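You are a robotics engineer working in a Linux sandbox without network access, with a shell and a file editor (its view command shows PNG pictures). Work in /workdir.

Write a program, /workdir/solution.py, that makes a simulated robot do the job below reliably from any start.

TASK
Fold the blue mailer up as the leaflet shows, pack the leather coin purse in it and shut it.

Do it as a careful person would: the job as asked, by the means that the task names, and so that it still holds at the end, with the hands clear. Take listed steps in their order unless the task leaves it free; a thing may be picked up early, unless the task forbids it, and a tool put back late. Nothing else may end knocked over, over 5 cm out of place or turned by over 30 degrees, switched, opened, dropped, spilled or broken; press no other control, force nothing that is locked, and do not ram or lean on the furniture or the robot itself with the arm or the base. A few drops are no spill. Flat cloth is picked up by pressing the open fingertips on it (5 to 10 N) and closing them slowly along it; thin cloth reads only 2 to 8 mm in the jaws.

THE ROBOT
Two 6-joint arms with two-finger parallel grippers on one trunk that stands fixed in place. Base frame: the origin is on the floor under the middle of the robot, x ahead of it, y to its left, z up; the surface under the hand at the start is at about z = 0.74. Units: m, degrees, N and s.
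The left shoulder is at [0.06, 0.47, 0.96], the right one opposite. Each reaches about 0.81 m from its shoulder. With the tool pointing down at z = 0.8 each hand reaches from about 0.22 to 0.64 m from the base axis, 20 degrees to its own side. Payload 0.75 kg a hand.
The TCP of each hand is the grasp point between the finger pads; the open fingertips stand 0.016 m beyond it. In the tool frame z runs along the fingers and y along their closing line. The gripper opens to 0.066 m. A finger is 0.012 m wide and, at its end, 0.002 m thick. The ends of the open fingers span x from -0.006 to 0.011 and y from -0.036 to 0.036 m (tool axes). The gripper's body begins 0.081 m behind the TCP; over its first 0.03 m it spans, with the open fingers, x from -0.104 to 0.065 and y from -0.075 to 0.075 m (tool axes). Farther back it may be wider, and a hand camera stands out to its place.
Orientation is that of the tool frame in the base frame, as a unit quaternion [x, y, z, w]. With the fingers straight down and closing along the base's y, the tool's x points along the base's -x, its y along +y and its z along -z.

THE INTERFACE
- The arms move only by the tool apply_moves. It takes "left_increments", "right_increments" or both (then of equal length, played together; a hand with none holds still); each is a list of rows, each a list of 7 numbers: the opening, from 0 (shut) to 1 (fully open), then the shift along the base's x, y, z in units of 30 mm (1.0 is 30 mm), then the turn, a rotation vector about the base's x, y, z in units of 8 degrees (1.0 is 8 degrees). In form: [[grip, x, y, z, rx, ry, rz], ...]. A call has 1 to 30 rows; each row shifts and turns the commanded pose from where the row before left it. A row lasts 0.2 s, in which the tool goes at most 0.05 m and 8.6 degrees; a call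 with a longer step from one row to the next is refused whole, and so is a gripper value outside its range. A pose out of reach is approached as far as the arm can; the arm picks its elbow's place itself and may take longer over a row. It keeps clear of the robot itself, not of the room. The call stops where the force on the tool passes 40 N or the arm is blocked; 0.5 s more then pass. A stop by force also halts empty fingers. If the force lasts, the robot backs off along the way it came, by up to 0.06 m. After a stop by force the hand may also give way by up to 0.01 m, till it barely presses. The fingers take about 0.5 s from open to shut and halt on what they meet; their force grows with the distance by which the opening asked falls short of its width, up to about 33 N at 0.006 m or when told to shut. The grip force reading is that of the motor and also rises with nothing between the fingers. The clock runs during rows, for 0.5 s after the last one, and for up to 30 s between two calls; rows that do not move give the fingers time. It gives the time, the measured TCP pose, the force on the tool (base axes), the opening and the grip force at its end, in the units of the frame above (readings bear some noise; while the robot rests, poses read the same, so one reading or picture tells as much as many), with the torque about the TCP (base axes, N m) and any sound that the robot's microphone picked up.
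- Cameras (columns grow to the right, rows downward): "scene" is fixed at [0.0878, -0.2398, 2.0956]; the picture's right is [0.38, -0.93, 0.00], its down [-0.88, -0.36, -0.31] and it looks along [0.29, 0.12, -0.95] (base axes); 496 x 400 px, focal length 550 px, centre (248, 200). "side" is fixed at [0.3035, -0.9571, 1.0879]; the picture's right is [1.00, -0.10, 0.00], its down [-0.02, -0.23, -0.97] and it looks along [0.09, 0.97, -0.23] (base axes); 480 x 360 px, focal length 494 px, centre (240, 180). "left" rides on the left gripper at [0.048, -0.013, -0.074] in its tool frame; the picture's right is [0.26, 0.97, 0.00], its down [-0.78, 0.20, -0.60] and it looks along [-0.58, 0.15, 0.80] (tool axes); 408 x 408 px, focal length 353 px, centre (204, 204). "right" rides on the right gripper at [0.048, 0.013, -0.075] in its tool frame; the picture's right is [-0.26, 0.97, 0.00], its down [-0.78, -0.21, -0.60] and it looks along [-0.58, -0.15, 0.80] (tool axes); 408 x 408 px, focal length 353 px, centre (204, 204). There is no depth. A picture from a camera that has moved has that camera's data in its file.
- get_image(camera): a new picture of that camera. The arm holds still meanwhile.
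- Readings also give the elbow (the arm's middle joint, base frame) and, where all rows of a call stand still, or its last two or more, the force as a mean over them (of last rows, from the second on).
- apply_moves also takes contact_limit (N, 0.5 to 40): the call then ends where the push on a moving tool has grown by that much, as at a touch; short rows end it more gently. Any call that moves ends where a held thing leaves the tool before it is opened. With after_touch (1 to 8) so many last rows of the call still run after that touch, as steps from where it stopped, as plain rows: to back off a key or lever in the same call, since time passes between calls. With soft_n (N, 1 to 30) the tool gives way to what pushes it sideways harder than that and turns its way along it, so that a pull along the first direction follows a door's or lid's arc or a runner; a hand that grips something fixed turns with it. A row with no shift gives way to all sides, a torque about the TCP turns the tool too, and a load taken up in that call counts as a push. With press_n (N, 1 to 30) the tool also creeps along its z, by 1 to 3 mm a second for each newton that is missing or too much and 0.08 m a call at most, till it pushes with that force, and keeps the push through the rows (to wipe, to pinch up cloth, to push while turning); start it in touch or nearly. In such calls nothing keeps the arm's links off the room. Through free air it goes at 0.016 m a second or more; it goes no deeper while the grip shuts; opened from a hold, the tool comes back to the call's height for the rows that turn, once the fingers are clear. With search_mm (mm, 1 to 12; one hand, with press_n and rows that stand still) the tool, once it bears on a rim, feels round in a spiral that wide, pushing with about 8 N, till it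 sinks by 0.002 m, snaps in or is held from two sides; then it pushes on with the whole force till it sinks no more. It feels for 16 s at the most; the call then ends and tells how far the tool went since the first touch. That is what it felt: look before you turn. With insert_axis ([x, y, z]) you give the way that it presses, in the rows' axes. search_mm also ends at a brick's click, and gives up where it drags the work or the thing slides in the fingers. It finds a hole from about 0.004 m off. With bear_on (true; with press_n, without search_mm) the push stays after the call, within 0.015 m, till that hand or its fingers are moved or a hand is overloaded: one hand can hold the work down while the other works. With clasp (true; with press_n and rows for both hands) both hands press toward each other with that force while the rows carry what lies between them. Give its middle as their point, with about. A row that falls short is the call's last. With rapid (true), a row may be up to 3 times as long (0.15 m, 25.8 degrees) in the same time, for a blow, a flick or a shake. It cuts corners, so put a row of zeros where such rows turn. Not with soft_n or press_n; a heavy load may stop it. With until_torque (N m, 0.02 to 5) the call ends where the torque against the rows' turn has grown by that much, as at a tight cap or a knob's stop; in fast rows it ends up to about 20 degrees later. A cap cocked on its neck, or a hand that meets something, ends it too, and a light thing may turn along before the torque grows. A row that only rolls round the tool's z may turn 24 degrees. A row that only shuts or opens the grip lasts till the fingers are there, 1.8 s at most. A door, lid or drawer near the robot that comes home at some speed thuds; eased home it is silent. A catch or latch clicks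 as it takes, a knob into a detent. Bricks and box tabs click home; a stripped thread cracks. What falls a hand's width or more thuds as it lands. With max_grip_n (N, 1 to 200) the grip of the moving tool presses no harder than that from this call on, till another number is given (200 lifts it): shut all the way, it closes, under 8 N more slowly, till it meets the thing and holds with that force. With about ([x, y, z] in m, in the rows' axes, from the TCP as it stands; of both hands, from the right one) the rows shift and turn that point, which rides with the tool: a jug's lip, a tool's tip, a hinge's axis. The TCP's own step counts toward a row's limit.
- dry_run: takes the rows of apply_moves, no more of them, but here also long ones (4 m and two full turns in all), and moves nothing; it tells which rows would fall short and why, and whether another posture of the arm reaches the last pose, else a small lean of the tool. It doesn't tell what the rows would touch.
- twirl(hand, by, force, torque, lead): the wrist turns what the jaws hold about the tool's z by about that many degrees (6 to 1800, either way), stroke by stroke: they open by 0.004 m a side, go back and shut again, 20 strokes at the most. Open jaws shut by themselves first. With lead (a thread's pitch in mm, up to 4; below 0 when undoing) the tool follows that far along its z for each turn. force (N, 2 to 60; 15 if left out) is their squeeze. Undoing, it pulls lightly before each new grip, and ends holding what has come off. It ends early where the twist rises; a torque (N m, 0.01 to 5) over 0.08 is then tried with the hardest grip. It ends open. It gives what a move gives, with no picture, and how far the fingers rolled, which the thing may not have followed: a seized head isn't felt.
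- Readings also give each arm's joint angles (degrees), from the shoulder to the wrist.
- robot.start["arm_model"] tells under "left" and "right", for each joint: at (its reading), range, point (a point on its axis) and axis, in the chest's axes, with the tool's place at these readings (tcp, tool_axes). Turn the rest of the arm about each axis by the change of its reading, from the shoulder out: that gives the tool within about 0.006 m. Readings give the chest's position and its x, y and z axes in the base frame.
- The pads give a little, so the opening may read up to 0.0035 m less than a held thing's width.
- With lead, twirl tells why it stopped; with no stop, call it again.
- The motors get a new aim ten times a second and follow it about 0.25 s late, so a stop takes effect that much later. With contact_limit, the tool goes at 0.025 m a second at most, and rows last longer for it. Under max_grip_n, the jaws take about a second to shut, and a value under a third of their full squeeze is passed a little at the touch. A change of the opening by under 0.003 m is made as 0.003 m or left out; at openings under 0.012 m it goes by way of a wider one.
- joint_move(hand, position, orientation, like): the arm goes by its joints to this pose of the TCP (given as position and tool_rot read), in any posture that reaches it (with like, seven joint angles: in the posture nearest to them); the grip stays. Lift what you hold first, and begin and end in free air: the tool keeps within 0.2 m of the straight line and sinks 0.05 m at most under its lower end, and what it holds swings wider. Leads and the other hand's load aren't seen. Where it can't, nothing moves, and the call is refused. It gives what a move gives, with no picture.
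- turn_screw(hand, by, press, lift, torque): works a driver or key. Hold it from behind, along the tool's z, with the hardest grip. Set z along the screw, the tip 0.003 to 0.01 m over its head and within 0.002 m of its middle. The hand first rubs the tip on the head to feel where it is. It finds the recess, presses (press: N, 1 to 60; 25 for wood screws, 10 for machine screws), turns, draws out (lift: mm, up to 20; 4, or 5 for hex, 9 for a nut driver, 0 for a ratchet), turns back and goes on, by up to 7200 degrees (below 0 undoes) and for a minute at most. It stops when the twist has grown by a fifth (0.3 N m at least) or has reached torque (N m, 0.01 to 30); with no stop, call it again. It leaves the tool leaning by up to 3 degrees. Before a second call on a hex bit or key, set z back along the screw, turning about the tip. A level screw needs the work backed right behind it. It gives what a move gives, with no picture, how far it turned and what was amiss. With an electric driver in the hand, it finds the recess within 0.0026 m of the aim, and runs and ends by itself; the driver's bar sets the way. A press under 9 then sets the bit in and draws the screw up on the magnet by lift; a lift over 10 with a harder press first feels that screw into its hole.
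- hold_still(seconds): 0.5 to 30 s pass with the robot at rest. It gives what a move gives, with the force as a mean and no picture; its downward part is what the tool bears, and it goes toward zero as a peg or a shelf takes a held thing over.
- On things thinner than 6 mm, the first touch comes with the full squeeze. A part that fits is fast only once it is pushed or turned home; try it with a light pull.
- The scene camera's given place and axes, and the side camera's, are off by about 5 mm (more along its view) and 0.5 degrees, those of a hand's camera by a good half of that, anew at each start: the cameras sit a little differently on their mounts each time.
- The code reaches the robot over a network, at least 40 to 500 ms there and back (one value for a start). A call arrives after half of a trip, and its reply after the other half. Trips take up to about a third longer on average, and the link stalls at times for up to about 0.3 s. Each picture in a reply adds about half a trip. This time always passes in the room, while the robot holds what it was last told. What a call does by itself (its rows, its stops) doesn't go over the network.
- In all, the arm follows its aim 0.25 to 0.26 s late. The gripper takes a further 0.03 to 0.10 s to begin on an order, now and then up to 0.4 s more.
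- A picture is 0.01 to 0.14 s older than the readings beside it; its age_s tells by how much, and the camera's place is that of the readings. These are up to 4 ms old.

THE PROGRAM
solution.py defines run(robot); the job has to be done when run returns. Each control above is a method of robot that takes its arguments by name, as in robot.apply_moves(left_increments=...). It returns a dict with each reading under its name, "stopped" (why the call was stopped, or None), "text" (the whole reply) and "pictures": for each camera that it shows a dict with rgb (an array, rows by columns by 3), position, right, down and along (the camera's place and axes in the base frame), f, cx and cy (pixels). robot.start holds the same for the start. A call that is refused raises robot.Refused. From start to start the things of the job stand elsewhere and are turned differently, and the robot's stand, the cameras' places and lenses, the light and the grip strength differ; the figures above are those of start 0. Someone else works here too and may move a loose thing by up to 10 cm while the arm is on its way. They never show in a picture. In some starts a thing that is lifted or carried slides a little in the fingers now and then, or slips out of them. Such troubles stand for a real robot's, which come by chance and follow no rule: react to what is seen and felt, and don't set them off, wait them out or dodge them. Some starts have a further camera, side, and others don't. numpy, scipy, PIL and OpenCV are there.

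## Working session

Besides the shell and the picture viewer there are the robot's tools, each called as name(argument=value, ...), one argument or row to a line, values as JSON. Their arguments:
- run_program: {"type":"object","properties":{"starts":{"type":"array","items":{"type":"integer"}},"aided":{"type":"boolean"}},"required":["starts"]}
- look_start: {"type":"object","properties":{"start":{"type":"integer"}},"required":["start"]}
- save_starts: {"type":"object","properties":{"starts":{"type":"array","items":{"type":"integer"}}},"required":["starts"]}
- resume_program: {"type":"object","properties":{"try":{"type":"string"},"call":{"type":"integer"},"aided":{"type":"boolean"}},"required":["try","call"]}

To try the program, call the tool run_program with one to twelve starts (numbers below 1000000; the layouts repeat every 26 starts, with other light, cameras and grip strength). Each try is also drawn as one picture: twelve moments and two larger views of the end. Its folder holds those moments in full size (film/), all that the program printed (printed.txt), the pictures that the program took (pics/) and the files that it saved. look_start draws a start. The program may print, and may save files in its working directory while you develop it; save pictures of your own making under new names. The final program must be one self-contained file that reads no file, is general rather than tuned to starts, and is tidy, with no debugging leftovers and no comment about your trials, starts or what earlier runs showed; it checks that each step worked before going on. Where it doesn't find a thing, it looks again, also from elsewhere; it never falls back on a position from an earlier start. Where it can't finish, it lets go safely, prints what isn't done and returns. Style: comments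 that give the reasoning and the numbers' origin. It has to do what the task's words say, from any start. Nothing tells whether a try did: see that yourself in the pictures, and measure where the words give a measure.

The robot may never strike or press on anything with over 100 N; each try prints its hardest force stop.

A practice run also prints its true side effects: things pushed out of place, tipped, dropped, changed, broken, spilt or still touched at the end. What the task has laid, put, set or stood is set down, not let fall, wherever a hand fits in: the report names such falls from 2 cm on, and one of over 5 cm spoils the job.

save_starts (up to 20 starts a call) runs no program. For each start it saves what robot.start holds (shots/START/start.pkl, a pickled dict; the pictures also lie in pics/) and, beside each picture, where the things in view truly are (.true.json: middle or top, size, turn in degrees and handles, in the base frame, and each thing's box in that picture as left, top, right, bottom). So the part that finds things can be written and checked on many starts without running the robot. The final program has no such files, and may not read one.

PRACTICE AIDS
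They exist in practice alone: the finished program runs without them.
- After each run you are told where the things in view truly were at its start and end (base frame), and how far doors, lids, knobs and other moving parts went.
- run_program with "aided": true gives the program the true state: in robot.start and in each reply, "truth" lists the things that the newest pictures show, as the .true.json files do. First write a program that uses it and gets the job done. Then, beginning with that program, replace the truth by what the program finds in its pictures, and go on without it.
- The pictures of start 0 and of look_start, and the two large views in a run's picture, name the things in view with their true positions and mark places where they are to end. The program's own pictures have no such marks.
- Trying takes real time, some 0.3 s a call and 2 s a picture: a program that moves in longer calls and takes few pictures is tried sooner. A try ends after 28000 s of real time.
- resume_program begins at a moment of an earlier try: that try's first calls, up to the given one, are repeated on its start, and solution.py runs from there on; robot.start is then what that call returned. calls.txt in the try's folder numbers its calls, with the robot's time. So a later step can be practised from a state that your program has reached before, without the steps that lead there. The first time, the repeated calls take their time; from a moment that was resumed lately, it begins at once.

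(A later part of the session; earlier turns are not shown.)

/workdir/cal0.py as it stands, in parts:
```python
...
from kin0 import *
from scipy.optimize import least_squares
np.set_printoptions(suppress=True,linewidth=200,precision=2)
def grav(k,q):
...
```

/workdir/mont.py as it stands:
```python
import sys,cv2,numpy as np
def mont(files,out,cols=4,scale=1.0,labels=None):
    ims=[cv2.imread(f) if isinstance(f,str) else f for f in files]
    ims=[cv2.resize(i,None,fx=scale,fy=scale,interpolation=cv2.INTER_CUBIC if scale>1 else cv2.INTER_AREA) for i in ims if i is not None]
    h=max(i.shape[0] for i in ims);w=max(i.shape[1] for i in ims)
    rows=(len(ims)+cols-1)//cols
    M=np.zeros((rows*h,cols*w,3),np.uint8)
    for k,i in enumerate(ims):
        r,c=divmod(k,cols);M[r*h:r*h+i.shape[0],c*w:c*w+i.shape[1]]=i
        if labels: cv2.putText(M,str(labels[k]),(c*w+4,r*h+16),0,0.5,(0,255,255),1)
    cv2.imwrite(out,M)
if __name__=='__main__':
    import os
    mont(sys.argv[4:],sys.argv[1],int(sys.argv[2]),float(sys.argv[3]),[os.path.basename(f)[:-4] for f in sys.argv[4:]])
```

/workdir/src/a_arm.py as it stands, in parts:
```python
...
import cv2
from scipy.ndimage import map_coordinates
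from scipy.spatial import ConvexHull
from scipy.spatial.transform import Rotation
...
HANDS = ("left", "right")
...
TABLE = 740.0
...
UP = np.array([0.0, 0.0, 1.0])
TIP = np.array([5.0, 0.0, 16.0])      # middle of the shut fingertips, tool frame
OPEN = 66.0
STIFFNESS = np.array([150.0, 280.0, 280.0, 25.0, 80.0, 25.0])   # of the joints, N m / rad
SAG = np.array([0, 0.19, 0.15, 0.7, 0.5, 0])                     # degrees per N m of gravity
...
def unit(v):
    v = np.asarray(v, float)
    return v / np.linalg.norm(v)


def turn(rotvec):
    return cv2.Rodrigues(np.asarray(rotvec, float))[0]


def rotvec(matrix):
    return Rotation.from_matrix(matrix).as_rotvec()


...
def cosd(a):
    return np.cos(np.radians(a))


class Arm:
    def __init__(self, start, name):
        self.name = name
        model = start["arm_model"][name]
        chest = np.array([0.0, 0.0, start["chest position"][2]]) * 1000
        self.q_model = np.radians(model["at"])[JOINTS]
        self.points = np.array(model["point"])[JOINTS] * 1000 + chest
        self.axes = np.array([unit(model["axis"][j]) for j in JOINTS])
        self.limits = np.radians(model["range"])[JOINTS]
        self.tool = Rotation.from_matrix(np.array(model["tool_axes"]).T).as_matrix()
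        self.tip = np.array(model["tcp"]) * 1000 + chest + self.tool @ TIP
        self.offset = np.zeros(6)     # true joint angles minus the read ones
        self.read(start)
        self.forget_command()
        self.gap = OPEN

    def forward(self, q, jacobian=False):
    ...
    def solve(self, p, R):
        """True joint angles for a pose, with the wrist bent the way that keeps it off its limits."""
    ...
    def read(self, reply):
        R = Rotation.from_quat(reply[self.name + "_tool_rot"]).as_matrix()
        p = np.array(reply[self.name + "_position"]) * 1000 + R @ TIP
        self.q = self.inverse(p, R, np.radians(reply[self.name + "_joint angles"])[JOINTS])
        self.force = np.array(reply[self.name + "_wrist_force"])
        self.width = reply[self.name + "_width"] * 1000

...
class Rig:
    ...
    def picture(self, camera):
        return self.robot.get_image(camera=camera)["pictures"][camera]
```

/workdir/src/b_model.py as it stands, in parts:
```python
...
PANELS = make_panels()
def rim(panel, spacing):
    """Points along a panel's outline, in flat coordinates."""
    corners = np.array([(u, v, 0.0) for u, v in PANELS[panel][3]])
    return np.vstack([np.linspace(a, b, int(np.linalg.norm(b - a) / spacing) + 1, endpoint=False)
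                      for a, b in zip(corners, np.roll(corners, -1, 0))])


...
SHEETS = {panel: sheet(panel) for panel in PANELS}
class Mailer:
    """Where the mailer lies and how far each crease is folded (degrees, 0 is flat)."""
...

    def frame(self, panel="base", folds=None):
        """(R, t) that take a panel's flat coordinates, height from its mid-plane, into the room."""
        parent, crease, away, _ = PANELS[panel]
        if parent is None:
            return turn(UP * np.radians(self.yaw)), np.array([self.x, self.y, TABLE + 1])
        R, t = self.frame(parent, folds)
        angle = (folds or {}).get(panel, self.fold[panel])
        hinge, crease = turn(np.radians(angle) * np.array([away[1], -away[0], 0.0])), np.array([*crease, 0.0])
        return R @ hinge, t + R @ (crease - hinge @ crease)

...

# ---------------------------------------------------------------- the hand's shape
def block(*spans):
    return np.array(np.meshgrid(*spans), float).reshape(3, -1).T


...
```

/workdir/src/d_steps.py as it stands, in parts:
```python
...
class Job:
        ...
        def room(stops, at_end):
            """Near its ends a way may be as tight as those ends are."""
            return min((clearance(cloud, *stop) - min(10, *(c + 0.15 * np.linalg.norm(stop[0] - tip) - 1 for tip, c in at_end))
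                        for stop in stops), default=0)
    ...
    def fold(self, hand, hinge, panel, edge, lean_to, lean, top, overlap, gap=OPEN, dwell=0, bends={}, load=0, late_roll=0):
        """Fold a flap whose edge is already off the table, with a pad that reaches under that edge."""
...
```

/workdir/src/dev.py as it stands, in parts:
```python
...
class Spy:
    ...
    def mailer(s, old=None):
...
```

View /workdir/v/a.png

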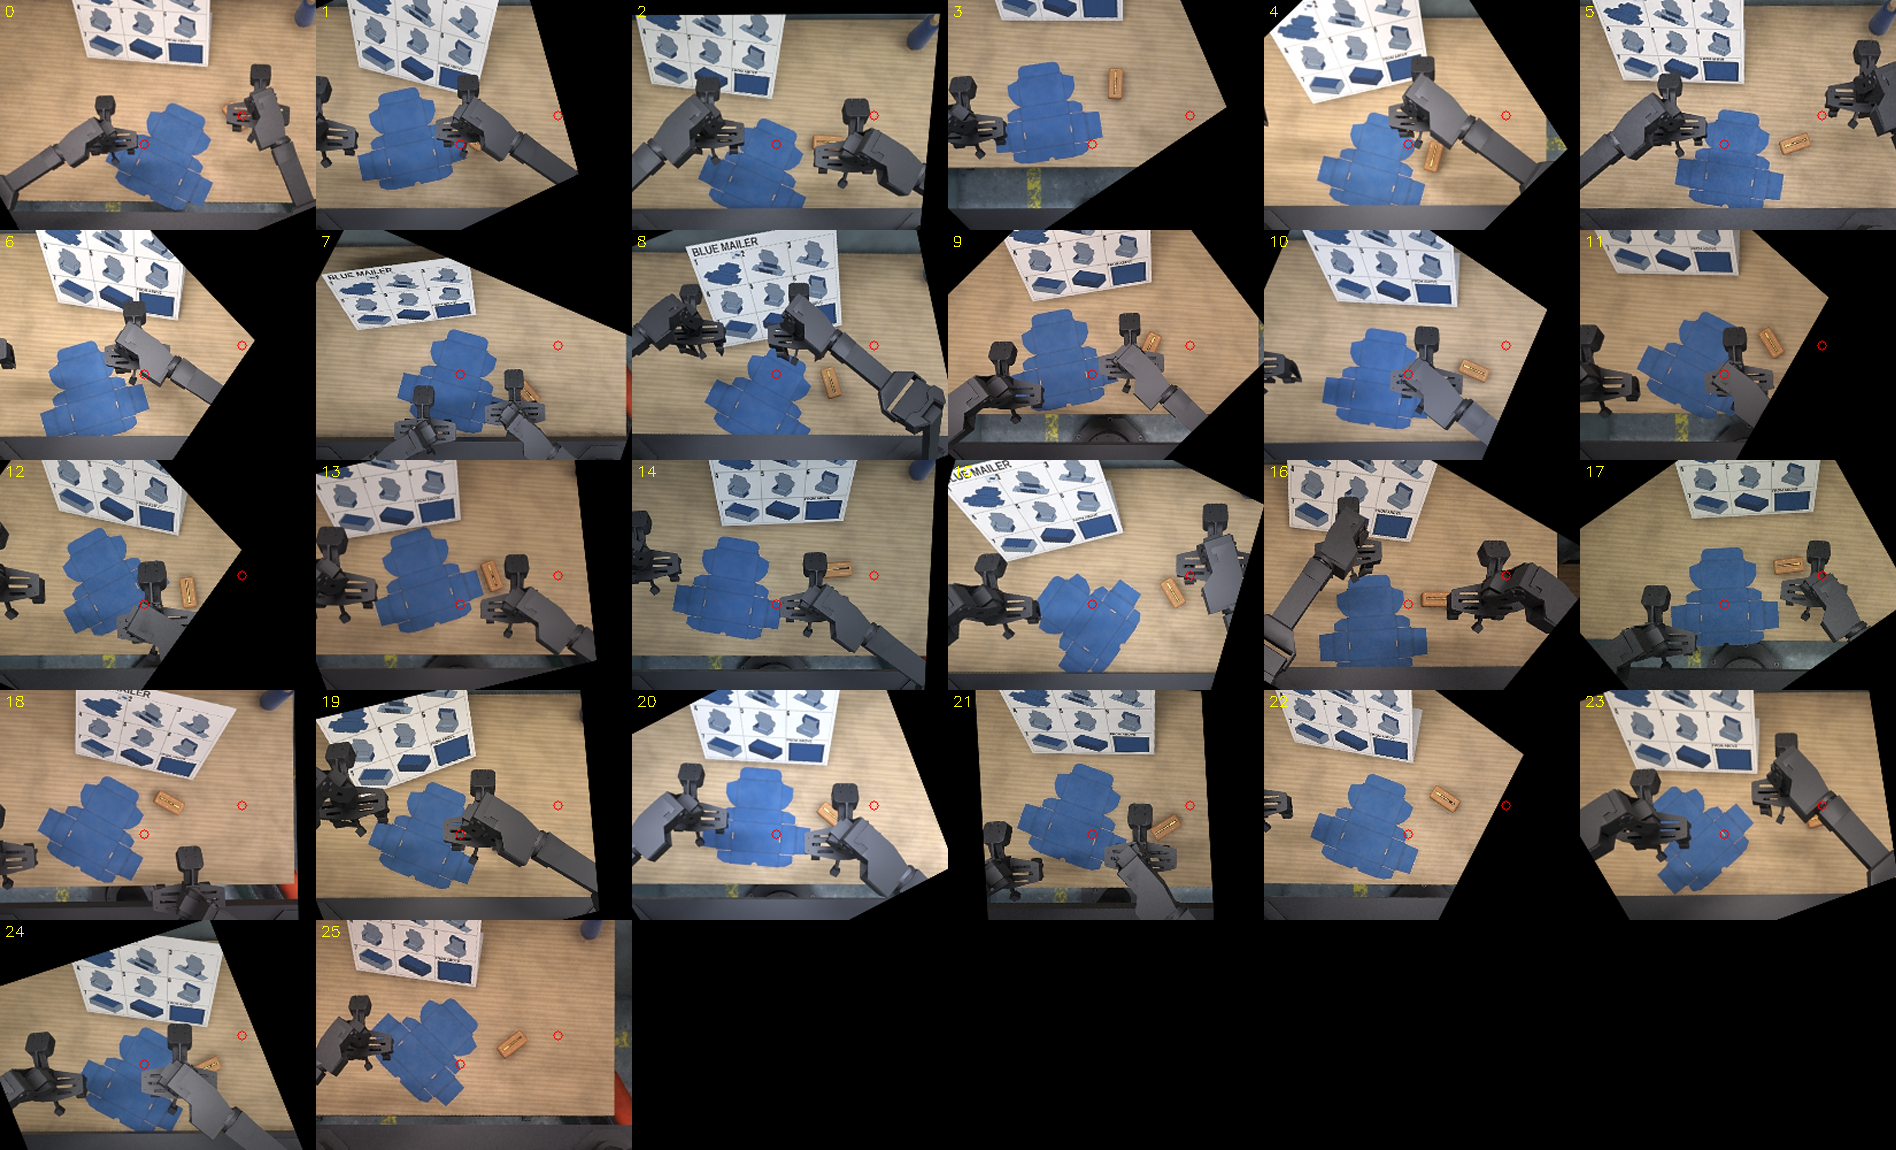

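```bash
cd /workdir && cat > src/c_vision.py <<'E'


# ---------------------------------------------------------------- seeing
NAMES = list(PANELS)
PURSE = block((-50, 50), (-23, 23), (4, 22))     # its bulk without the rounded edges


def rigid(R, t):
    return np.vstack([np.column_stack([R, t]), (0, 0, 0, 1)])


def nudge(change, about):
    """The rigid motion for a shift (mm) and a turn (degrees) about a point."""
    R = turn(np.radians(change[3:]))
    return rigid(R, change[:3] + about - R @ about)


class View:
    """A picture and where it was taken from."""

    def __init__(self, picture, correction):
        R = Rotation.from_matrix(np.column_stack([picture[k] for k in ("right", "down", "along")])).as_matrix()
        self.given = rigid(R, np.array(picture["position"]) * 1000)
        self.place = correction @ self.given
        self.f, self.centre = picture["f"], np.array([picture["cx"], picture["cy"]]) - 0.5
        self.rgb = cv2.GaussianBlur(np.asarray(picture["rgb"], np.float32), (0, 0), 0.6)
        red, green, blue = cv2.split(self.rgb)
        # The card's tint is about +0.45, the wood's -0.2 and the purse's -0.45. The robot is grey: where
        # a pixel is neither card nor wood, nothing is concluded from it.
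        self.blue, self.shade = blue - red, np.log(green + blue + 20)
        self.tint = self.blue / (blue + red + 20)
        self.card = (self.tint > 0.25).astype(np.float32) - (self.tint < -0.09)

    def project(self, points):
        local = (points - self.place[:3, 3]) @ self.place[:3, :3]
        return self.centre + self.f * local[..., :2] / np.maximum(local[..., 2:], 1)

    def rays(self, pixels):
        flat = (pixels - self.centre) / self.f
        return flat @ self.place[:3, :2].T + self.place[:3, 2]

    def sample(self, channel, pixels):
        return cv2.remap(channel, pixels.astype(np.float32), None, cv2.INTER_LINEAR)

    def ground(self, channel, xs, ys, z=TABLE):
        """A channel as seen on a level plane: rows run along x, columns along y."""
        return self.sample(channel, self.project(block(ys, xs, [z])[:, [1, 0, 2]].reshape(len(xs), len(ys), 3)))


def paint(image, polygons, value):
    for polygon in polygons:
        cv2.fillPoly(image, [np.round(np.clip(polygon, -2000, 2000) * 16).astype(np.int32)], value, shift=4)
    return image


def locate(view, evidence, shape, near, reach, yaws, cell):
    """Slide and turn a shape over the table till it covers the most evidence.

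    shape(yaw) gives its polygons about its own origin. Returns x, y, yaw and the share that agrees."""
    eye = view.place[:3, 3]
    def cast(polygon):
        points = polygon + (*near, TABLE)
        return (eye + (points - eye) * ((eye[2] - TABLE) / np.maximum(eye[2] - points[:, 2:], 30)))[:, :2] - near
    shadows = {yaw: [cast(polygon) / cell for polygon in shape(yaw)] for yaw in yaws}
    corners = np.vstack([polygon for shadow in shadows.values() for polygon in shadow])
    low, high, steps = np.floor(corners.min(0)).astype(int) - 1, np.ceil(corners.max(0)).astype(int) + 2, int(reach / cell)
    seen = view.ground(evidence, *(near[k] + cell * np.arange(low[k] - steps, high[k] + steps) for k in (0, 1)))
    best = (-np.inf,)
    for yaw, shadow in shadows.items():
        template = paint(np.zeros(high - low, np.float32), [(polygon - low)[:, ::-1] for polygon in shadow], 1)
        _, score, _, (column, row) = cv2.minMaxLoc(cv2.matchTemplate(seen, template, cv2.TM_CCORR))
        best = max(best, (score, near[0] + (row - steps) * cell, near[1] + (column - steps) * cell, yaw, score / template.sum()))
    return best[1:]


def mailer_shape(mailer):
    def shape(yaw):
        m = Mailer(0, 0, yaw)
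        m.fold = mailer.fold
        return [polygon - TABLE * UP for polygon in m.polygons()]
    return shape


def purse_shape(yaw):
    corners = PURSE @ turn(UP * np.radians(yaw)).T
    return [corners[list(face)] for face in ((0, 2, 6, 4), (1, 3, 7, 5), (0, 1, 3, 2), (4, 5, 7, 6), (0, 1, 5, 4), (2, 3, 7, 6))]


def make_edges():
    """Points on all outlines: panel number, flat position and the direction out of the panel."""
    rows = []
    for number, panel in enumerate(NAMES):
        corners = np.array(PANELS[panel][3], np.float32)
        sense = np.sign(cv2.contourArea(corners, True))
        for a, b in zip(corners, np.roll(corners, -1, 0)):
            n, (du, dv) = int(np.linalg.norm(b - a) / 4.5), unit(b - a)
            rows += [(number, *(a + (b - a) * (k + 0.5) / n), 0, sense * dv, -sense * du, 0) for k in range(n if n > 1 else 0)]
    rows = np.array(rows)
    return rows[:, 0].astype(int), rows[:, 1:4], rows[:, 4:]


EDGE_PANEL, EDGE_POINT, EDGE_OUT = make_edges()
CHART_CORNER = np.array([-195, -105])
CHART = np.full((704, 780), -1, np.int16)        # which panel lies where on the blank, two cells to a mm
for _number, _panel in enumerate(NAMES):
    paint(CHART, [2 * (np.array(PANELS[_panel][3]) - CHART_CORNER)], _number)


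def ancestors(panel):
    return [panel] + ancestors(PANELS[panel][0]) if panel != "base" else []


class Outline:
    """The mailer's edges as one view should show them."""

    def __init__(self, mailer, view):
        Rs, ts = (np.array(part) for part in zip(*mailer.frames().values()))
        eye = view.place[:3, 3]
        origin = np.einsum("pij,pi->pj", Rs, eye - ts)
        face = np.sign(origin[:, 2])             # the side of each panel that is turned to the camera
        def first_hit(rays):
            rays = rays @ Rs
            depth = (face - origin[:, 2])[:, None] / (rays[..., 2] + 1e-9)
            cells = np.clip(2 * (origin[:, None, :2] + depth[..., None] * rays[..., :2] - CHART_CORNER) + 0.5, 0, (779, 703)).astype(int)
            depth[(CHART[cells[..., 1], cells[..., 0]] != np.arange(len(Rs))[:, None]) | (depth < 0)] = 1e6
            return depth.argmin(0), depth.min(0)
        R = Rs[EDGE_PANEL]
        points = np.einsum("nij,nj->ni", R, EDGE_POINT + face[EDGE_PANEL, None] * UP) + ts[EDGE_PANEL]
        outward = np.einsum("nij,nj->ni", R, EDGE_OUT)
        pixels = view.project(points)
        normals = (view.project(points + np.cross(outward, R[:, :, 2])) - pixels)[:, ::-1] * (1, -1)
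        normals *= np.sign(((view.project(points + outward) - pixels) * normals).sum(1, keepdims=True))
        normals /= np.linalg.norm(normals, axis=1, keepdims=True) + 1e-9
        depth = (points - eye) @ view.place[:3, 2]
        keep = (first_hit(view.rays(pixels))[1] > depth - 3) & (np.abs(pixels - view.centre) < view.centre - 4).all(1)
        points, pixels, normals, depth, self.panel = (a[keep] for a in (points, pixels, normals, depth, EDGE_PANEL))
        (inner, inner_depth), (outer, outer_depth), (_, far_depth) = (first_hit(view.rays(pixels + k * normals)) for k in (-2.5, 2.5, 5))
        self.rim = (inner_depth < 1e6) & (outer_depth == 1e6) & (far_depth == 1e6)
        angled = (Rs[inner, :, 2] * Rs[outer, :, 2]).sum(1) * face[inner] * face[outer] < cosd(30)
        self.seam = (inner_depth < 1e6) & (outer_depth < 1e6) & (angled | (outer_depth > depth + 15))
        self.view, self.points, self.pixels, self.normals, self.depth = view, points, pixels, normals, depth

    def measure(self, reach):
        """How many pixels outward of each point the picture shows an edge (NaN for none), and how strong."""
        view, steps = self.view, np.arange(-reach - 3, reach + 3.1, 0.5)
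        lines = self.pixels[:, None] + steps[:, None] * self.normals[:, None]
        card, blue, shade = (view.sample(channel, lines) for channel in (view.card, view.blue, view.shade))
        fall = np.maximum(blue[:, :-2] - blue[:, 2:], 0) / 25
        step = np.abs(shade[:, :-2] - shade[:, 2:]) / 0.06
        slope = np.where(self.rim[:, None], fall, step)
        expected = (card[:, :-12] > 0.5) & np.where(self.rim[:, None], card[:, 12:] < -0.5, self.seam[:, None] & (card[:, 12:] > 0.5))
        score = np.minimum(slope[:, 5:-5], 3) * expected * (1 - 0.4 * np.abs(steps[6:-6]) / reach) + 0.01 * slope[:, 5:-5] * expected
        around = score.argmax(1)[:, None] + np.arange(1, 10)
        weights = np.take_along_axis(slope, around, 1) ** 2 + 1e-9
        offset = (weights * steps[around + 1]).sum(1) / weights.sum(1)
        strength = score.max(1)
        return np.where(strength > 0.45, offset, np.nan), strength

    def sensitivity(self):
        """Pixels outward per mm that a point moves in the room."""
        view = self.view
        across = self.normals @ view.place[:3, :2].T * view.f
        return (across - ((self.pixels - view.centre) * self.normals).sum(1)[:, None] * view.place[:3, 2]) / self.depth[:, None]


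def fit(mailer, views, doubts, view_doubt, reaches, pose_doubt=(10, 10, 4)):
    """Move the mailer, its creases and, a little, each view till the edges agree (Gauss-Newton).

    doubts: the standard deviation of each crease's angle beforehand; view_doubt: that of a view, as mm
    and degrees about the mailer. Returns the information matrix and each view's count of edges that fit."""
    hinges, n = list(doubts), 3 + len(doubts)
    prior = np.r_[pose_doubt, list(doubts.values()), np.tile(np.repeat(view_doubt, 3), len(views))] ** -2.0
    swings = np.array([[hinge in ancestors(panel) for hinge in hinges] for panel in NAMES])
    total = np.zeros(len(prior))
    for reach in reaches:
        frames, middle = mailer.frames(), mailer.at(0, 0, 0)
        rows, offsets, spreads, owner = [], [], [], []
        for k, view in enumerate(views):
            outline = Outline(mailer, view)
            if not len(outline.points):
                continue
            offset, _ = outline.measure(reach)
            g = outline.sensitivity()
            moment = np.radians(np.cross(outline.points - middle, g))
            J = np.zeros((len(g), len(prior)))
            J[:, :2], J[:, 2] = g[:, :2], moment[:, 2]
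            for column, hinge in enumerate(hinges):
                (R, t), (_, crease, away, _) = frames[hinge], PANELS[hinge]
                arm = outline.points - (t + R @ (*crease, 0))
                J[:, 3 + column] = swings[outline.panel, column] * np.radians(np.cross(arm, g) @ (R @ (away[1], -away[0], 0)))
            J[:, n + 6 * k:n + 6 * k + 6] = -np.hstack([g, moment])
            found = np.isfinite(offset)
            rows.append(J[found])
            offsets.append(offset[found])
            # Neighbouring points share their errors, so each counts for less than its own noise says.
            spreads.append(np.where(outline.rim, 1.2, 3.0)[found])
            owner.append(np.full(found.sum(), k))
        if not rows:
            return np.diag(prior), np.zeros(len(views), int)
        J, offset, spread, owner = np.vstack(rows), *map(np.concatenate, (offsets, spreads, owner))
        change, scale = np.zeros(len(prior)), max(0.7, reach / 4)
        for width in (3, 1.5, 1, 1):
            weight = 1 / (1 + ((offset - J @ change) / (width * scale)) ** 2) / spread ** 2
            information = J.T @ (J * weight[:, None]) + np.diag(prior)
            change = np.linalg.solve(information, J.T @ (weight * offset) - prior * total)
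        total += change
        mailer.x, mailer.y, mailer.yaw = np.array([mailer.x, mailer.y, mailer.yaw]) + change[:3]
        for hinge, by in zip(hinges, change[3:]):
            mailer.fold[hinge] += by
        for k, view in enumerate(views):
            view.place = nudge(change[n + 6 * k:n + 6 * k + 6], middle) @ view.place
    return information, np.bincount(owner[np.abs(offset - J @ change) < 1], minlength=len(views))


def register(mailer, view, reach=60):
    """Correct a view by the flat blank in it. Returns the information on its place, or None."""
    here = np.array([mailer.x, mailer.y])
    x, y, yaw, _ = locate(view, view.card, mailer_shape(mailer), here, reach, mailer.yaw + np.arange(-10, 11, 2), 3)
    view.place = nudge(np.r_[here - (x, y), 0, 0, 0, mailer.yaw - yaw], np.array([x, y, TABLE])) @ view.place
    information, count = fit(mailer, [view], {}, (12, 3), (14, 10, 7, 5, 3, 2), (1e-3,) * 3)
    return information[3:, 3:] if count[0] >= 60 else None


def hand_correction(arm, q, offset, mount):
    """From where a hand's camera is read to be to where it is."""
    (p0, R0), (p1, R1) = arm.forward(q), arm.forward(q + offset)
    return rigid(R1, p1) @ nudge(mount, CAMERA[arm.name] - TIP) @ np.linalg.inv(rigid(R0, p0))


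def adjust(arms, sightings, middle):
    """Find the joints' offsets and the cameras' mounts that make all views of one blank agree.

    sightings: (hand, joint readings, registered view, its information). Returns the motion that takes
    the blank from where it was assumed to where it is, and by how much each sighting disagrees."""
    spread = np.r_[15, 15, 3, np.tile(np.repeat((2.0, 3.0, 0.3), (6, 3, 3)), 2)]
    # Beyond its own error, each view has that of the joints' play: about 0.6 mm and 0.12 degrees.
    whiten = [np.linalg.inv(np.linalg.cholesky(np.linalg.inv(information) + np.diag(np.repeat((0.6, 0.12), 3) ** 2)))
              for *_, information in sightings]
    def unpack(x):
        x = x * spread
        return nudge(np.r_[x[:2], 0, 0, 0, x[2]], middle), {h: (np.radians(v[:6]), v[6:]) for h, v in zip(HANDS, x[3:].reshape(2, 12))}
    def misfits(x):
        blank, parts = unpack(x)
        result = []
        for (hand, q, view, _), W in zip(sightings, whiten):
            T = blank @ view.place @ np.linalg.inv(hand_correction(arms[hand], q, *parts[hand]) @ view.given)
            result.append(W @ np.r_[T[:3, :3] @ middle + T[:3, 3] - middle, np.degrees(rotvec(T[:3, :3]))])
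        return np.array(result)
    x, weights = np.zeros(len(spread)), np.ones(len(sightings))
    for _ in range(3):
        x = least_squares(lambda x: np.r_[(misfits(x) * weights[:, None]).ravel(), x], x, method="lm", xtol=1e-3, ftol=1e-3).x
        misfit = np.sqrt((misfits(x) ** 2).mean(1))
        weights = 1 / np.sqrt(1 + (misfit / 2) ** 2)
    blank, parts = unpack(x)
    for hand, (offset, mount) in parts.items():
        arms[hand].offset, arms[hand].mount = offset, mount
    return blank, misfit
E
python3 - <<'E'
s=open('/workdir/src/a_arm.py').read()
s=s.replace("from scipy.ndimage import map_coordinates\n","from scipy.optimize import least_squares\n")
s=s.replace("OPEN = 66.0\n","""CAMERA = {"left": np.array([48.0, -13, -74]), "right": np.array([48.0, 13, -75])}      # tool frame
CAMERA_AXIS = {"left": np.array([-0.58, 0.15, 0.8]), "right": np.array([-0.58, -0.15, 0.8])}
OPEN = 66.0
""")
s=s.replace("        self.read(start)\n","        self.mount = np.zeros(6)      # how the camera sits off its given place: mm and degrees\n        self.read(start)\n")
open('/workdir/src/a_arm.py','w').write(s)
s=open('/workdir/src/b_model.py').read()
a=s.index('    def frame(self');b=s.index('# ---------------------------------------------------------------- the hand')
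s=s[:a]+'''    def frame(self, panel="base", folds=None, parent_frame=None):
        """(R, t) that take a panel's flat coordinates, height from its mid-plane, into the room."""
        parent, crease, away, _ = PANELS[panel]
        if parent is None:
            return turn(UP * np.radians(self.yaw)), np.array([self.x, self.y, TABLE + 1])
        R, t = parent_frame or self.frame(parent, folds)
        angle = (folds or {}).get(panel, self.fold[panel])
        hinge, crease = turn(np.radians(angle) * np.array([away[1], -away[0], 0.0])), np.array([*crease, 0.0])
        return R @ hinge, t + R @ (crease - hinge @ crease)

    def frames(self):
        frames = {}
        for panel, (parent, *_) in PANELS.items():
            frames[panel] = self.frame(panel, None, frames.get(parent))
        return frames

    def at(self, u, v, height, panel="base", folds=None):
        R, t = self.frame(panel, folds)
        return t + R @ (u, v, height)

    def polygons(self):
        return [np.array(PANELS[panel][3]) @ R[:, :2].T + t for panel, (R, t) in self.frames().items()]

    def cloud(self):
        return np.vstack([SHEETS[panel] @ R.T + t for panel, (R, t) in self.frames().items()])


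'''+s[b:]
open('/workdir/src/b_model.py','w').write(s)
E
cat > vz.py <<'E'
"""offline vision helpers"""
import pickle,json,time,copy,glob
for f in('a_arm','b_model','c_vision'): exec(open(f'src/{f}.py').read())
from mont import mont
np.set_printoptions(suppress=True,linewidth=200,precision=2)
def truth0(s):
    T={}
    for f in glob.glob(f'shots/{s}/pics/*.true.json'):
        x=json.load(open(f));x=x if isinstance(x,list) else x.get('things',x)
        T.update({t['name']:t for t in x})
    return T
def draw(m,view,k=2,crop=None):
    im=cv2.resize(view.rgb[...,::-1].clip(0,255).astype('u1'),None,fx=k,fy=k,interpolation=cv2.INTER_CUBIC)
    o=Outline(m,view)
    if len(o.points):
        off,_=o.measure(2)
        for p,r,s,f in zip(o.pixels,o.rim,o.seam,off):
            if r or s: cv2.circle(im,tuple(np.round(((p+.5)*k-.5)*16).astype(int).tolist()),16,((0,255,0) if r else (0,255,255)) if np.isfinite(f) else (0,0,255),-1,cv2.LINE_AA,4)
    if crop:
        c=(view.project(m.at(0,30,30))*k).astype(int);im=cv2.copyMakeBorder(im,crop,crop,crop,crop,0);c=np.clip(c,0,np.array(im.shape[1::-1])-2*crop)+crop
        im=im[c[1]-crop:c[1]+crop,c[0]-crop:c[0]+crop]
    return im
E
cat > t7.py <<'E'
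exec(open('vz.py').read())
for s in range(26):
    st=pickle.load(open(f'shots/{s}/start.pkl','rb'));v=View(st['pictures']['scene'],np.eye(4));T=truth0(s)['blue mailer']
    t=time.time();x,y,yaw,sh=locate(v,v.card,mailer_shape(Mailer(0,0,0)),np.array([380.,0]),330,np.arange(-180,180,5),5);t1=time.time()-t
    m=Mailer(x,y,yaw);_,n=fit(m,[v],{},(.1,.01),(5,3,2))
    print(s,'%.2f'%sh,np.array([x,y,yaw])-(*np.array(T['centre'][:2])*1000,T['yaw']),np.array([m.x,m.y,m.yaw])-(*np.array(T['centre'][:2])*1000,T['yaw']),n,'%.2f %.2f'%(t1,time.time()-t-t1),'card %.2f wood %.2f'%(np.median(v.tint[v.card>0]),np.median(v.tint[v.card<0])))
for s in(17,20):
    st,log=pickle.load(open(f'runs/004_start{s}/log.pkl','rb'));arms={h:Arm(st,h) for h in HANDS};T=truth0(s)['blue mailer']
    m=Mailer(T['centre'][0]*1000+5,T['centre'][1]*1000-6,T['yaw']+1);S=[];t=time.time()
    for e in log:
        if e[0]!='pic' or e[1] not in HANDS: continue
        h=e[1];arms[h].read(e[3]);v=View(e[2]['pictures'][h],np.eye(4));I=register(m,v)
        if I is not None: S.append((h,arms[h].q.copy(),v,I))
    print(len(S),time.time()-t);t=time.time()
    for sub in (S,S[::2],S[1::2]):
        B,mis=adjust(arms,sub,m.at(0,0,0));print(B@np.r_[m.at(0,0,0),1],T['centre'],mis.round(1),time.time()-t)
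        for h in HANDS: print('  ',np.degrees(arms[h].offset),arms[h].mount)
E
python3 t7.py
```

```text
0 0.83 [-18.  -8.   0.] [-19.72 -10.02  -0.08] [171] 0.09 0.02 card 0.31 wood -0.20
1 0.83 [-1. -2.  3.] [-0.83  1.18  0.39] [194] 0.09 0.02 card 0.35 wood -0.16
2 0.79 [-3.  7. -1.] [-5.09  5.83  0.39] [157] 0.08 0.02 card 0.36 wood -0.15
3 0.88 [-1.  5.  2.] [1.15 4.17 0.6 ] [227] 0.08 0.02 card 0.36 wood -0.15
4 0.79 [ 1. -7.  1.] [ 2.64 -6.8   0.3 ] [163] 0.08 0.02 card 0.32 wood -0.19
5 0.88 [-5.  5. -1.] [-2.28  2.55  0.29] [197] 0.08 0.02 card 0.35 wood -0.16
6 0.84 [ 3.  2. -1.] [ 4.36 -0.54  0.41] [188] 0.08 0.02 card 0.33 wood -0.18
7 0.76 [ 8. -5.  1.] [ 9.98 -4.13  0.68] [191] 0.08 0.02 card 0.36 wood -0.15
8 0.77 [-11.   3.  -2.] [-10.21  -1.91  -0.07] [167] 0.08 0.02 card 0.38 wood -0.13
9 0.74 [-9. -6. -1.] [-9.96 -6.15  0.03] [185] 0.09 0.02 card 0.32 wood -0.20
10 0.78 [-14.  -1.  -1.] [-10.85  -0.43   0.37] [169] 0.08 0.02 card 0.38 wood -0.13
11 0.71 [-9. -5.  1.] [-6.37  3.47 -0.37] [149] 0.08 0.02 card 0.32 wood -0.21
12 0.75 [ 8. -6.  2.] [ 4.42 -3.08  0.35] [157] 0.08 0.02 card 0.34 wood -0.18
13 0.87 [ 2. 10. -2.] [3.73 9.04 0.03] [247] 0.08 0.02 card 0.32 wood -0.21
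14 0.94 [-1.  0.  0.] [-0.15 -0.22 -0.05] [232] 0.08 0.02 card 0.40 wood -0.12
15 0.88 [-10.  -5.   0.] [-10.07  -5.79  -0.47] [204] 0.08 0.02 card 0.36 wood -0.15
16 0.84 [-2.  5.  1.] [-1.88  6.6  -0.18] [187] 0.08 0.02 card 0.31 wood -0.21
17 0.88 [  4. -19.   2.] [  4.77 -16.51  -0.35] [183] 0.08 0.02 card 0.34 wood -0.19
18 0.85 [-3.  2. -1.] [-3.12 -0.53  0.87] [250] 0.08 0.02 card 0.32 wood -0.19
19 0.78 [ 1. -7.  2.] [-0.75 -5.13  0.05] [194] 0.08 0.02 card 0.32 wood -0.21
20 0.87 [ 7.  6. -1.] [ 6.93  5.93 -0.53] [187] 0.08 0.02 card 0.38 wood -0.12
21 0.88 [-7.  5.  0.] [-5.26  6.4   0.27] [197] 0.08 0.02 card 0.34 wood -0.18
22 0.87 [6. 8. 0.] [ 4.13  5.79 -0.4 ] [238] 0.08 0.02 card 0.33 wood -0.18
23 0.70 [ 2.  2. -2.] [1.18 2.22 0.05] [210] 0.08 0.02 card 0.31 wood -0.21
24 0.72 [-4. 13. -2.] [-3.89  8.93  0.58] [148] 0.08 0.02 card 0.34 wood -0.18
25 0.79 [ 1. -9. -1.] [ 2.11 -8.98 -0.58] [226] 0.09 0.02 card 0.30 wood -0.22
25 1.9699809551239014
[353.35  16.03 741.     1.  ] [0.351, 0.014, 0.741] [1.1 0.9 0.5 1.8 0.7 0.6 0.9 1.6 0.9 1.4 1.  0.6 0.7 1.5 1.2 1.  1.  1.3 1.6 1.3 0.7 1.  1.  1.  1.5] 2.0833401679992676
   [-0.88  0.15 -0.44  0.41  1.09 -1.15] [-1.04 -2.41  1.91  0.36 -0.12  0.05]
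   [ 0.02  0.23  0.02  0.52 -2.04  2.56] [ 2.08 -1.14 -1.95  0.24 -0.29  0.07]
[355.16  14.5  741.     1.  ] [0.351, 0.014, 0.741] [1.  0.4 0.7 0.8 0.8 1.1 0.5 1.  1.1 1.2 1.  0.6 1.3] 3.1543643474578857
   [-0.88  0.32 -0.83  0.33  1.14 -1.17] [-1.41 -3.26  2.43  0.2   0.01  0.06]
   [-0.24  0.32 -0.25  0.48 -1.76  2.44] [ 3.2  -2.02 -1.5   0.2  -0.32  0.08]
[354.2   17.03 741.     1.  ] [0.351, 0.014, 0.741] [0.9 1.6 0.8 1.4 1.3 0.8 1.  1.1 1.1 1.3 0.8 1.1] 4.14159631729126
   [-1.04  0.2  -0.32  0.45  1.01 -1.12] [-1.29 -2.37  0.81  0.46 -0.16  0.05]
   [ 0.11  0.28 -0.11  0.41 -2.16  2.5 ] [ 0.25 -0.96 -2.25  0.22 -0.08  0.06]
25 1.8771097660064697
[383.02  62.29 741.     1.  ] [0.383, 0.064, 0.741] [0.7 0.9 0.3 1.3 1.5 1.9 0.5 0.5 1.  1.1 1.4 0.9 2.  0.3 0.7 1.1 1.  0.9 0.8 1.4 1.3 0.6 0.5 0.5 0.9] 2.1855530738830566
   [ 0.55 -0.04 -0.07 -0.71 -0.31 -2.02] [-2.81 -2.59  1.98  0.    0.22  0.07]
   [-0.87  0.65 -1.14  1.9   1.65 -0.08] [-1.13  1.29  0.86 -0.08 -0.11 -0.02]
[383.49  63.86 741.     1.  ] [0.383, 0.064, 0.741] [0.4 0.4 1.4 0.5 0.9 1.4 2.1 0.5 1.2 0.4 0.7 0.3 0.6] 3.2357208728790283
   [ 0.44 -0.05  0.09 -0.72 -0.46 -1.83] [-2.41 -2.76  0.96  0.    0.23  0.07]
   [-0.77  0.79 -1.39  1.78  1.62 -0.26] [-2.29  1.    2.06 -0.08 -0.06 -0.02]
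[381.39  60.88 741.     1.  ] [0.383, 0.064, 0.741] [1.  1.  1.6 0.4 1.2 0.8 0.6 0.7 0.9 0.9 0.3 0.4] 4.234500885009766
   [ 0.76 -0.04 -0.17 -0.76 -0.11 -2.01] [-2.78 -2.55  2.9   0.04  0.09  0.07]
   [-0.88  0.25 -0.57  2.09  1.54  0.1 ] [-0.18  1.43  0.84 -0.04 -0.12 -0.01]
```

```bash
cd /workdir && ls -la . src && wc -l src/*.py *.py
```

```text
.:
total 316
drwxr-xr-x  9 agent agent  4096 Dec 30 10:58 .
drwxr-xr-x 22 root  root   4096 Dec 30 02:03 ..
-rw-r--r--  1 agent agent  2122 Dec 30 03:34 an1.py
-rw-r--r--  1 agent agent   658 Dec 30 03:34 an2.py
-rw-r--r--  1 agent agent  1719 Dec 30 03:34 an3.py
-rw-r--r--  1 agent agent  1334 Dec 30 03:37 an4.py
-rw-r--r--  1 agent agent   879 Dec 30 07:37 an5.py
drwxr-xr-x  3 agent agent  4096 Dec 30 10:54 bak
-rw-r--r--  1 agent agent  2865 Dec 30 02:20 cal0.py
-rw-r--r--  1 agent agent   988 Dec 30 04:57 d1.py
-rw-r--r--  1 agent agent  4296 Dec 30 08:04 des.py
-rw-r--r--  1 agent agent  1849 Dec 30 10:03 dry.py
-rw-r--r--  1 agent agent  1140 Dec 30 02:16 e1.py
-rw-r--r--  1 agent agent  1985 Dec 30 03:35 e10.py
-rw-r--r--  1 agent agent  1653 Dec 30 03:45 e11.py
-rw-r--r--  1 agent agent  1600 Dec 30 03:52 e12.py
-rw-r--r--  1 agent agent  1979 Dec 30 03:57 e13.py
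-rw-r--r--  1 agent agent  1888 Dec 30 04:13 e14.py
-rw-r--r--  1 agent agent   292 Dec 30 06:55 e15.py
-rw-r--r--  1 agent agent  2125 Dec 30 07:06 e16.py
-rw-r--r--  1 agent agent  2012 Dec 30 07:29 e17.py
-rw-r--r--  1 agent agent  1917 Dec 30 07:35 e18.py
-rw-r--r--  1 agent agent  1961 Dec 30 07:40 e19.py
-rw-r--r--  1 agent agent   736 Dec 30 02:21 e2.py
-rw-r--r--  1 agent agent   377 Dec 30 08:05 e20.py
-rw-r--r--  1 agent agent   203 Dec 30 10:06 e21.py
-rw-r--r--  1 agent agent   580 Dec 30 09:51 e22.py
-rw-r--r--  1 agent agent   292 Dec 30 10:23 e23.py
-rw-r--r--  1 agent agent   295 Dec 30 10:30 e24.py
-rw-r--r--  1 agent agent   461 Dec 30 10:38 e25.py
-rw-r--r--  1 agent agent   478 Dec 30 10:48 e26.py
-rw-r--r--  1 agent agent   960 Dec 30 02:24 e3.py
-rw-r--r--  1 agent agent  1080 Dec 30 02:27 e4.py
-rw-r--r--  1 agent agent  1431 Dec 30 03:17 e5.py
-rw-r--r--  1 agent agent   484 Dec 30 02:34 e6.py
-rw-r--r--  1 agent agent  1628 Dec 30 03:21 e7.py
-rw-r--r--  1 agent agent  1621 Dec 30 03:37 e8.py
-rw-r--r--  1 agent agent  1233 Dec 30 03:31 e9.py
-rw-r--r--  1 agent agent  3697 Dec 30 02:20 fit0.py
-rw-r--r--  1 agent agent  1120 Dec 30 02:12 geo0.py
-rw-r--r--  1 agent agent    87 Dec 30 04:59 go.sh
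-rw-r--r--  1 agent agent  1283 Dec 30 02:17 kin0.py
-rw-r--r--  1 agent agent  1408 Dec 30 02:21 kp0.py
-rw-r--r--  1 agent agent  2488 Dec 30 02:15 lib0.py
-rw-r--r--  1 agent agent  8184 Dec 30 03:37 lib1.py
-rw-r--r--  1 agent agent   791 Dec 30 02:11 mont.py
-rw-r--r--  1 agent agent   116 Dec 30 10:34 o.sh
drwxr-xr-x  2 agent agent  4096 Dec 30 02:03 pics
-rw-r--r--  1 agent agent  1032 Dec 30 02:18 rect0.py
drwxr-xr-x 58 agent agent  4096 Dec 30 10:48 runs
drwxr-xr-x 28 agent agent  4096 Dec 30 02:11 shots
-rw-r--r--  1 agent agent 48438 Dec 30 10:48 solution.py
drwxr-xr-x  2 agent agent  4096 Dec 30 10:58 src
drwxr-xr-x  3 agent agent  4096 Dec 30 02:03 start0
-rw-r--r--  1 agent agent   444 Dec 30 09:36 t1.py
-rw-r--r--  1 agent agent   749 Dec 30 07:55 t2.py
-rw-r--r--  1 agent agent   416 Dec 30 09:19 t3.py
-rw-r--r--  1 agent agent   944 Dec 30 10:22 t4.py
-rw-r--r--  1 agent agent   888 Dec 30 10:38 t5.py
-rw-r--r--  1 agent agent   883 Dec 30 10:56 t6.py
-rw-r--r--  1 agent agent  1357 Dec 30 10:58 t7.py
-rw-r--r--  1 agent agent   739 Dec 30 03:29 top.py
-rw-r--r--  1 agent agent   638 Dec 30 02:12 tr.py
drwxr-xr-x  2 agent agent  4096 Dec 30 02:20 v
-rw-r--r--  1 agent agent  1115 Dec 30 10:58 vz.py

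src:
total 80
drwxr-xr-x 2 agent agent  4096 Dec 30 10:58 .
drwxr-xr-x 9 agent agent  4096 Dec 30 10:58 ..
-rw-r--r-- 1 agent agent 11602 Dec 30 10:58 a_arm.py
-rw-r--r-- 1 agent agent  5879 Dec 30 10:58 b_model.py
-rw-r--r-- 1 agent agent 14073 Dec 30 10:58 c_vision.py
-rw-r--r-- 1 agent agent 25506 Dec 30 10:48 d_steps.py
-rw-r--r-- 1 agent agent  3842 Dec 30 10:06 dev.py
-rw-r--r-- 1 agent agent  1695 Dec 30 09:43 dev2.py
   255 src/a_arm.py
   119 src/b_model.py
   257 src/c_vision.py
   480 src/d_steps.py
    69 src/dev.py
    33 src/dev2.py
    29 an1.py
    14 an2.py
    26 an3.py
    19 an4.py
    13 an5.py
    44 cal0.py
    11 d1.py
    79 des.py
    33 dry.py
    23 e1.py
    28 e10.py
    32 e11.py
    32 e12.py
    38 e13.py
    37 e14.py
     8 e15.py
    34 e16.py
    35 e17.py
    33 e18.py
    33 e19.py
    20 e2.py
     9 e20.py
     4 e21.py
    13 e22.py
     6 e23.py
     6 e24.py
     8 e25.py
     8 e26.py
    19 e3.py
    22 e4.py
    31 e5.py
    11 e6.py
    33 e7.py
    32 e8.py
    19 e9.py
    57 fit0.py
    19 geo0.py
    30 kin0.py
    28 kp0.py
    50 lib0.py
   197 lib1.py
    14 mont.py
    17 rect0.py
   953 solution.py
     5 t1.py
    11 t2.py
     9 t3.py
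    17 t4.py
     9 t5.py
    15 t6.py
    17 t7.py
    10 top.py
    14 tr.py
    22 vz.py
  3549 total
```

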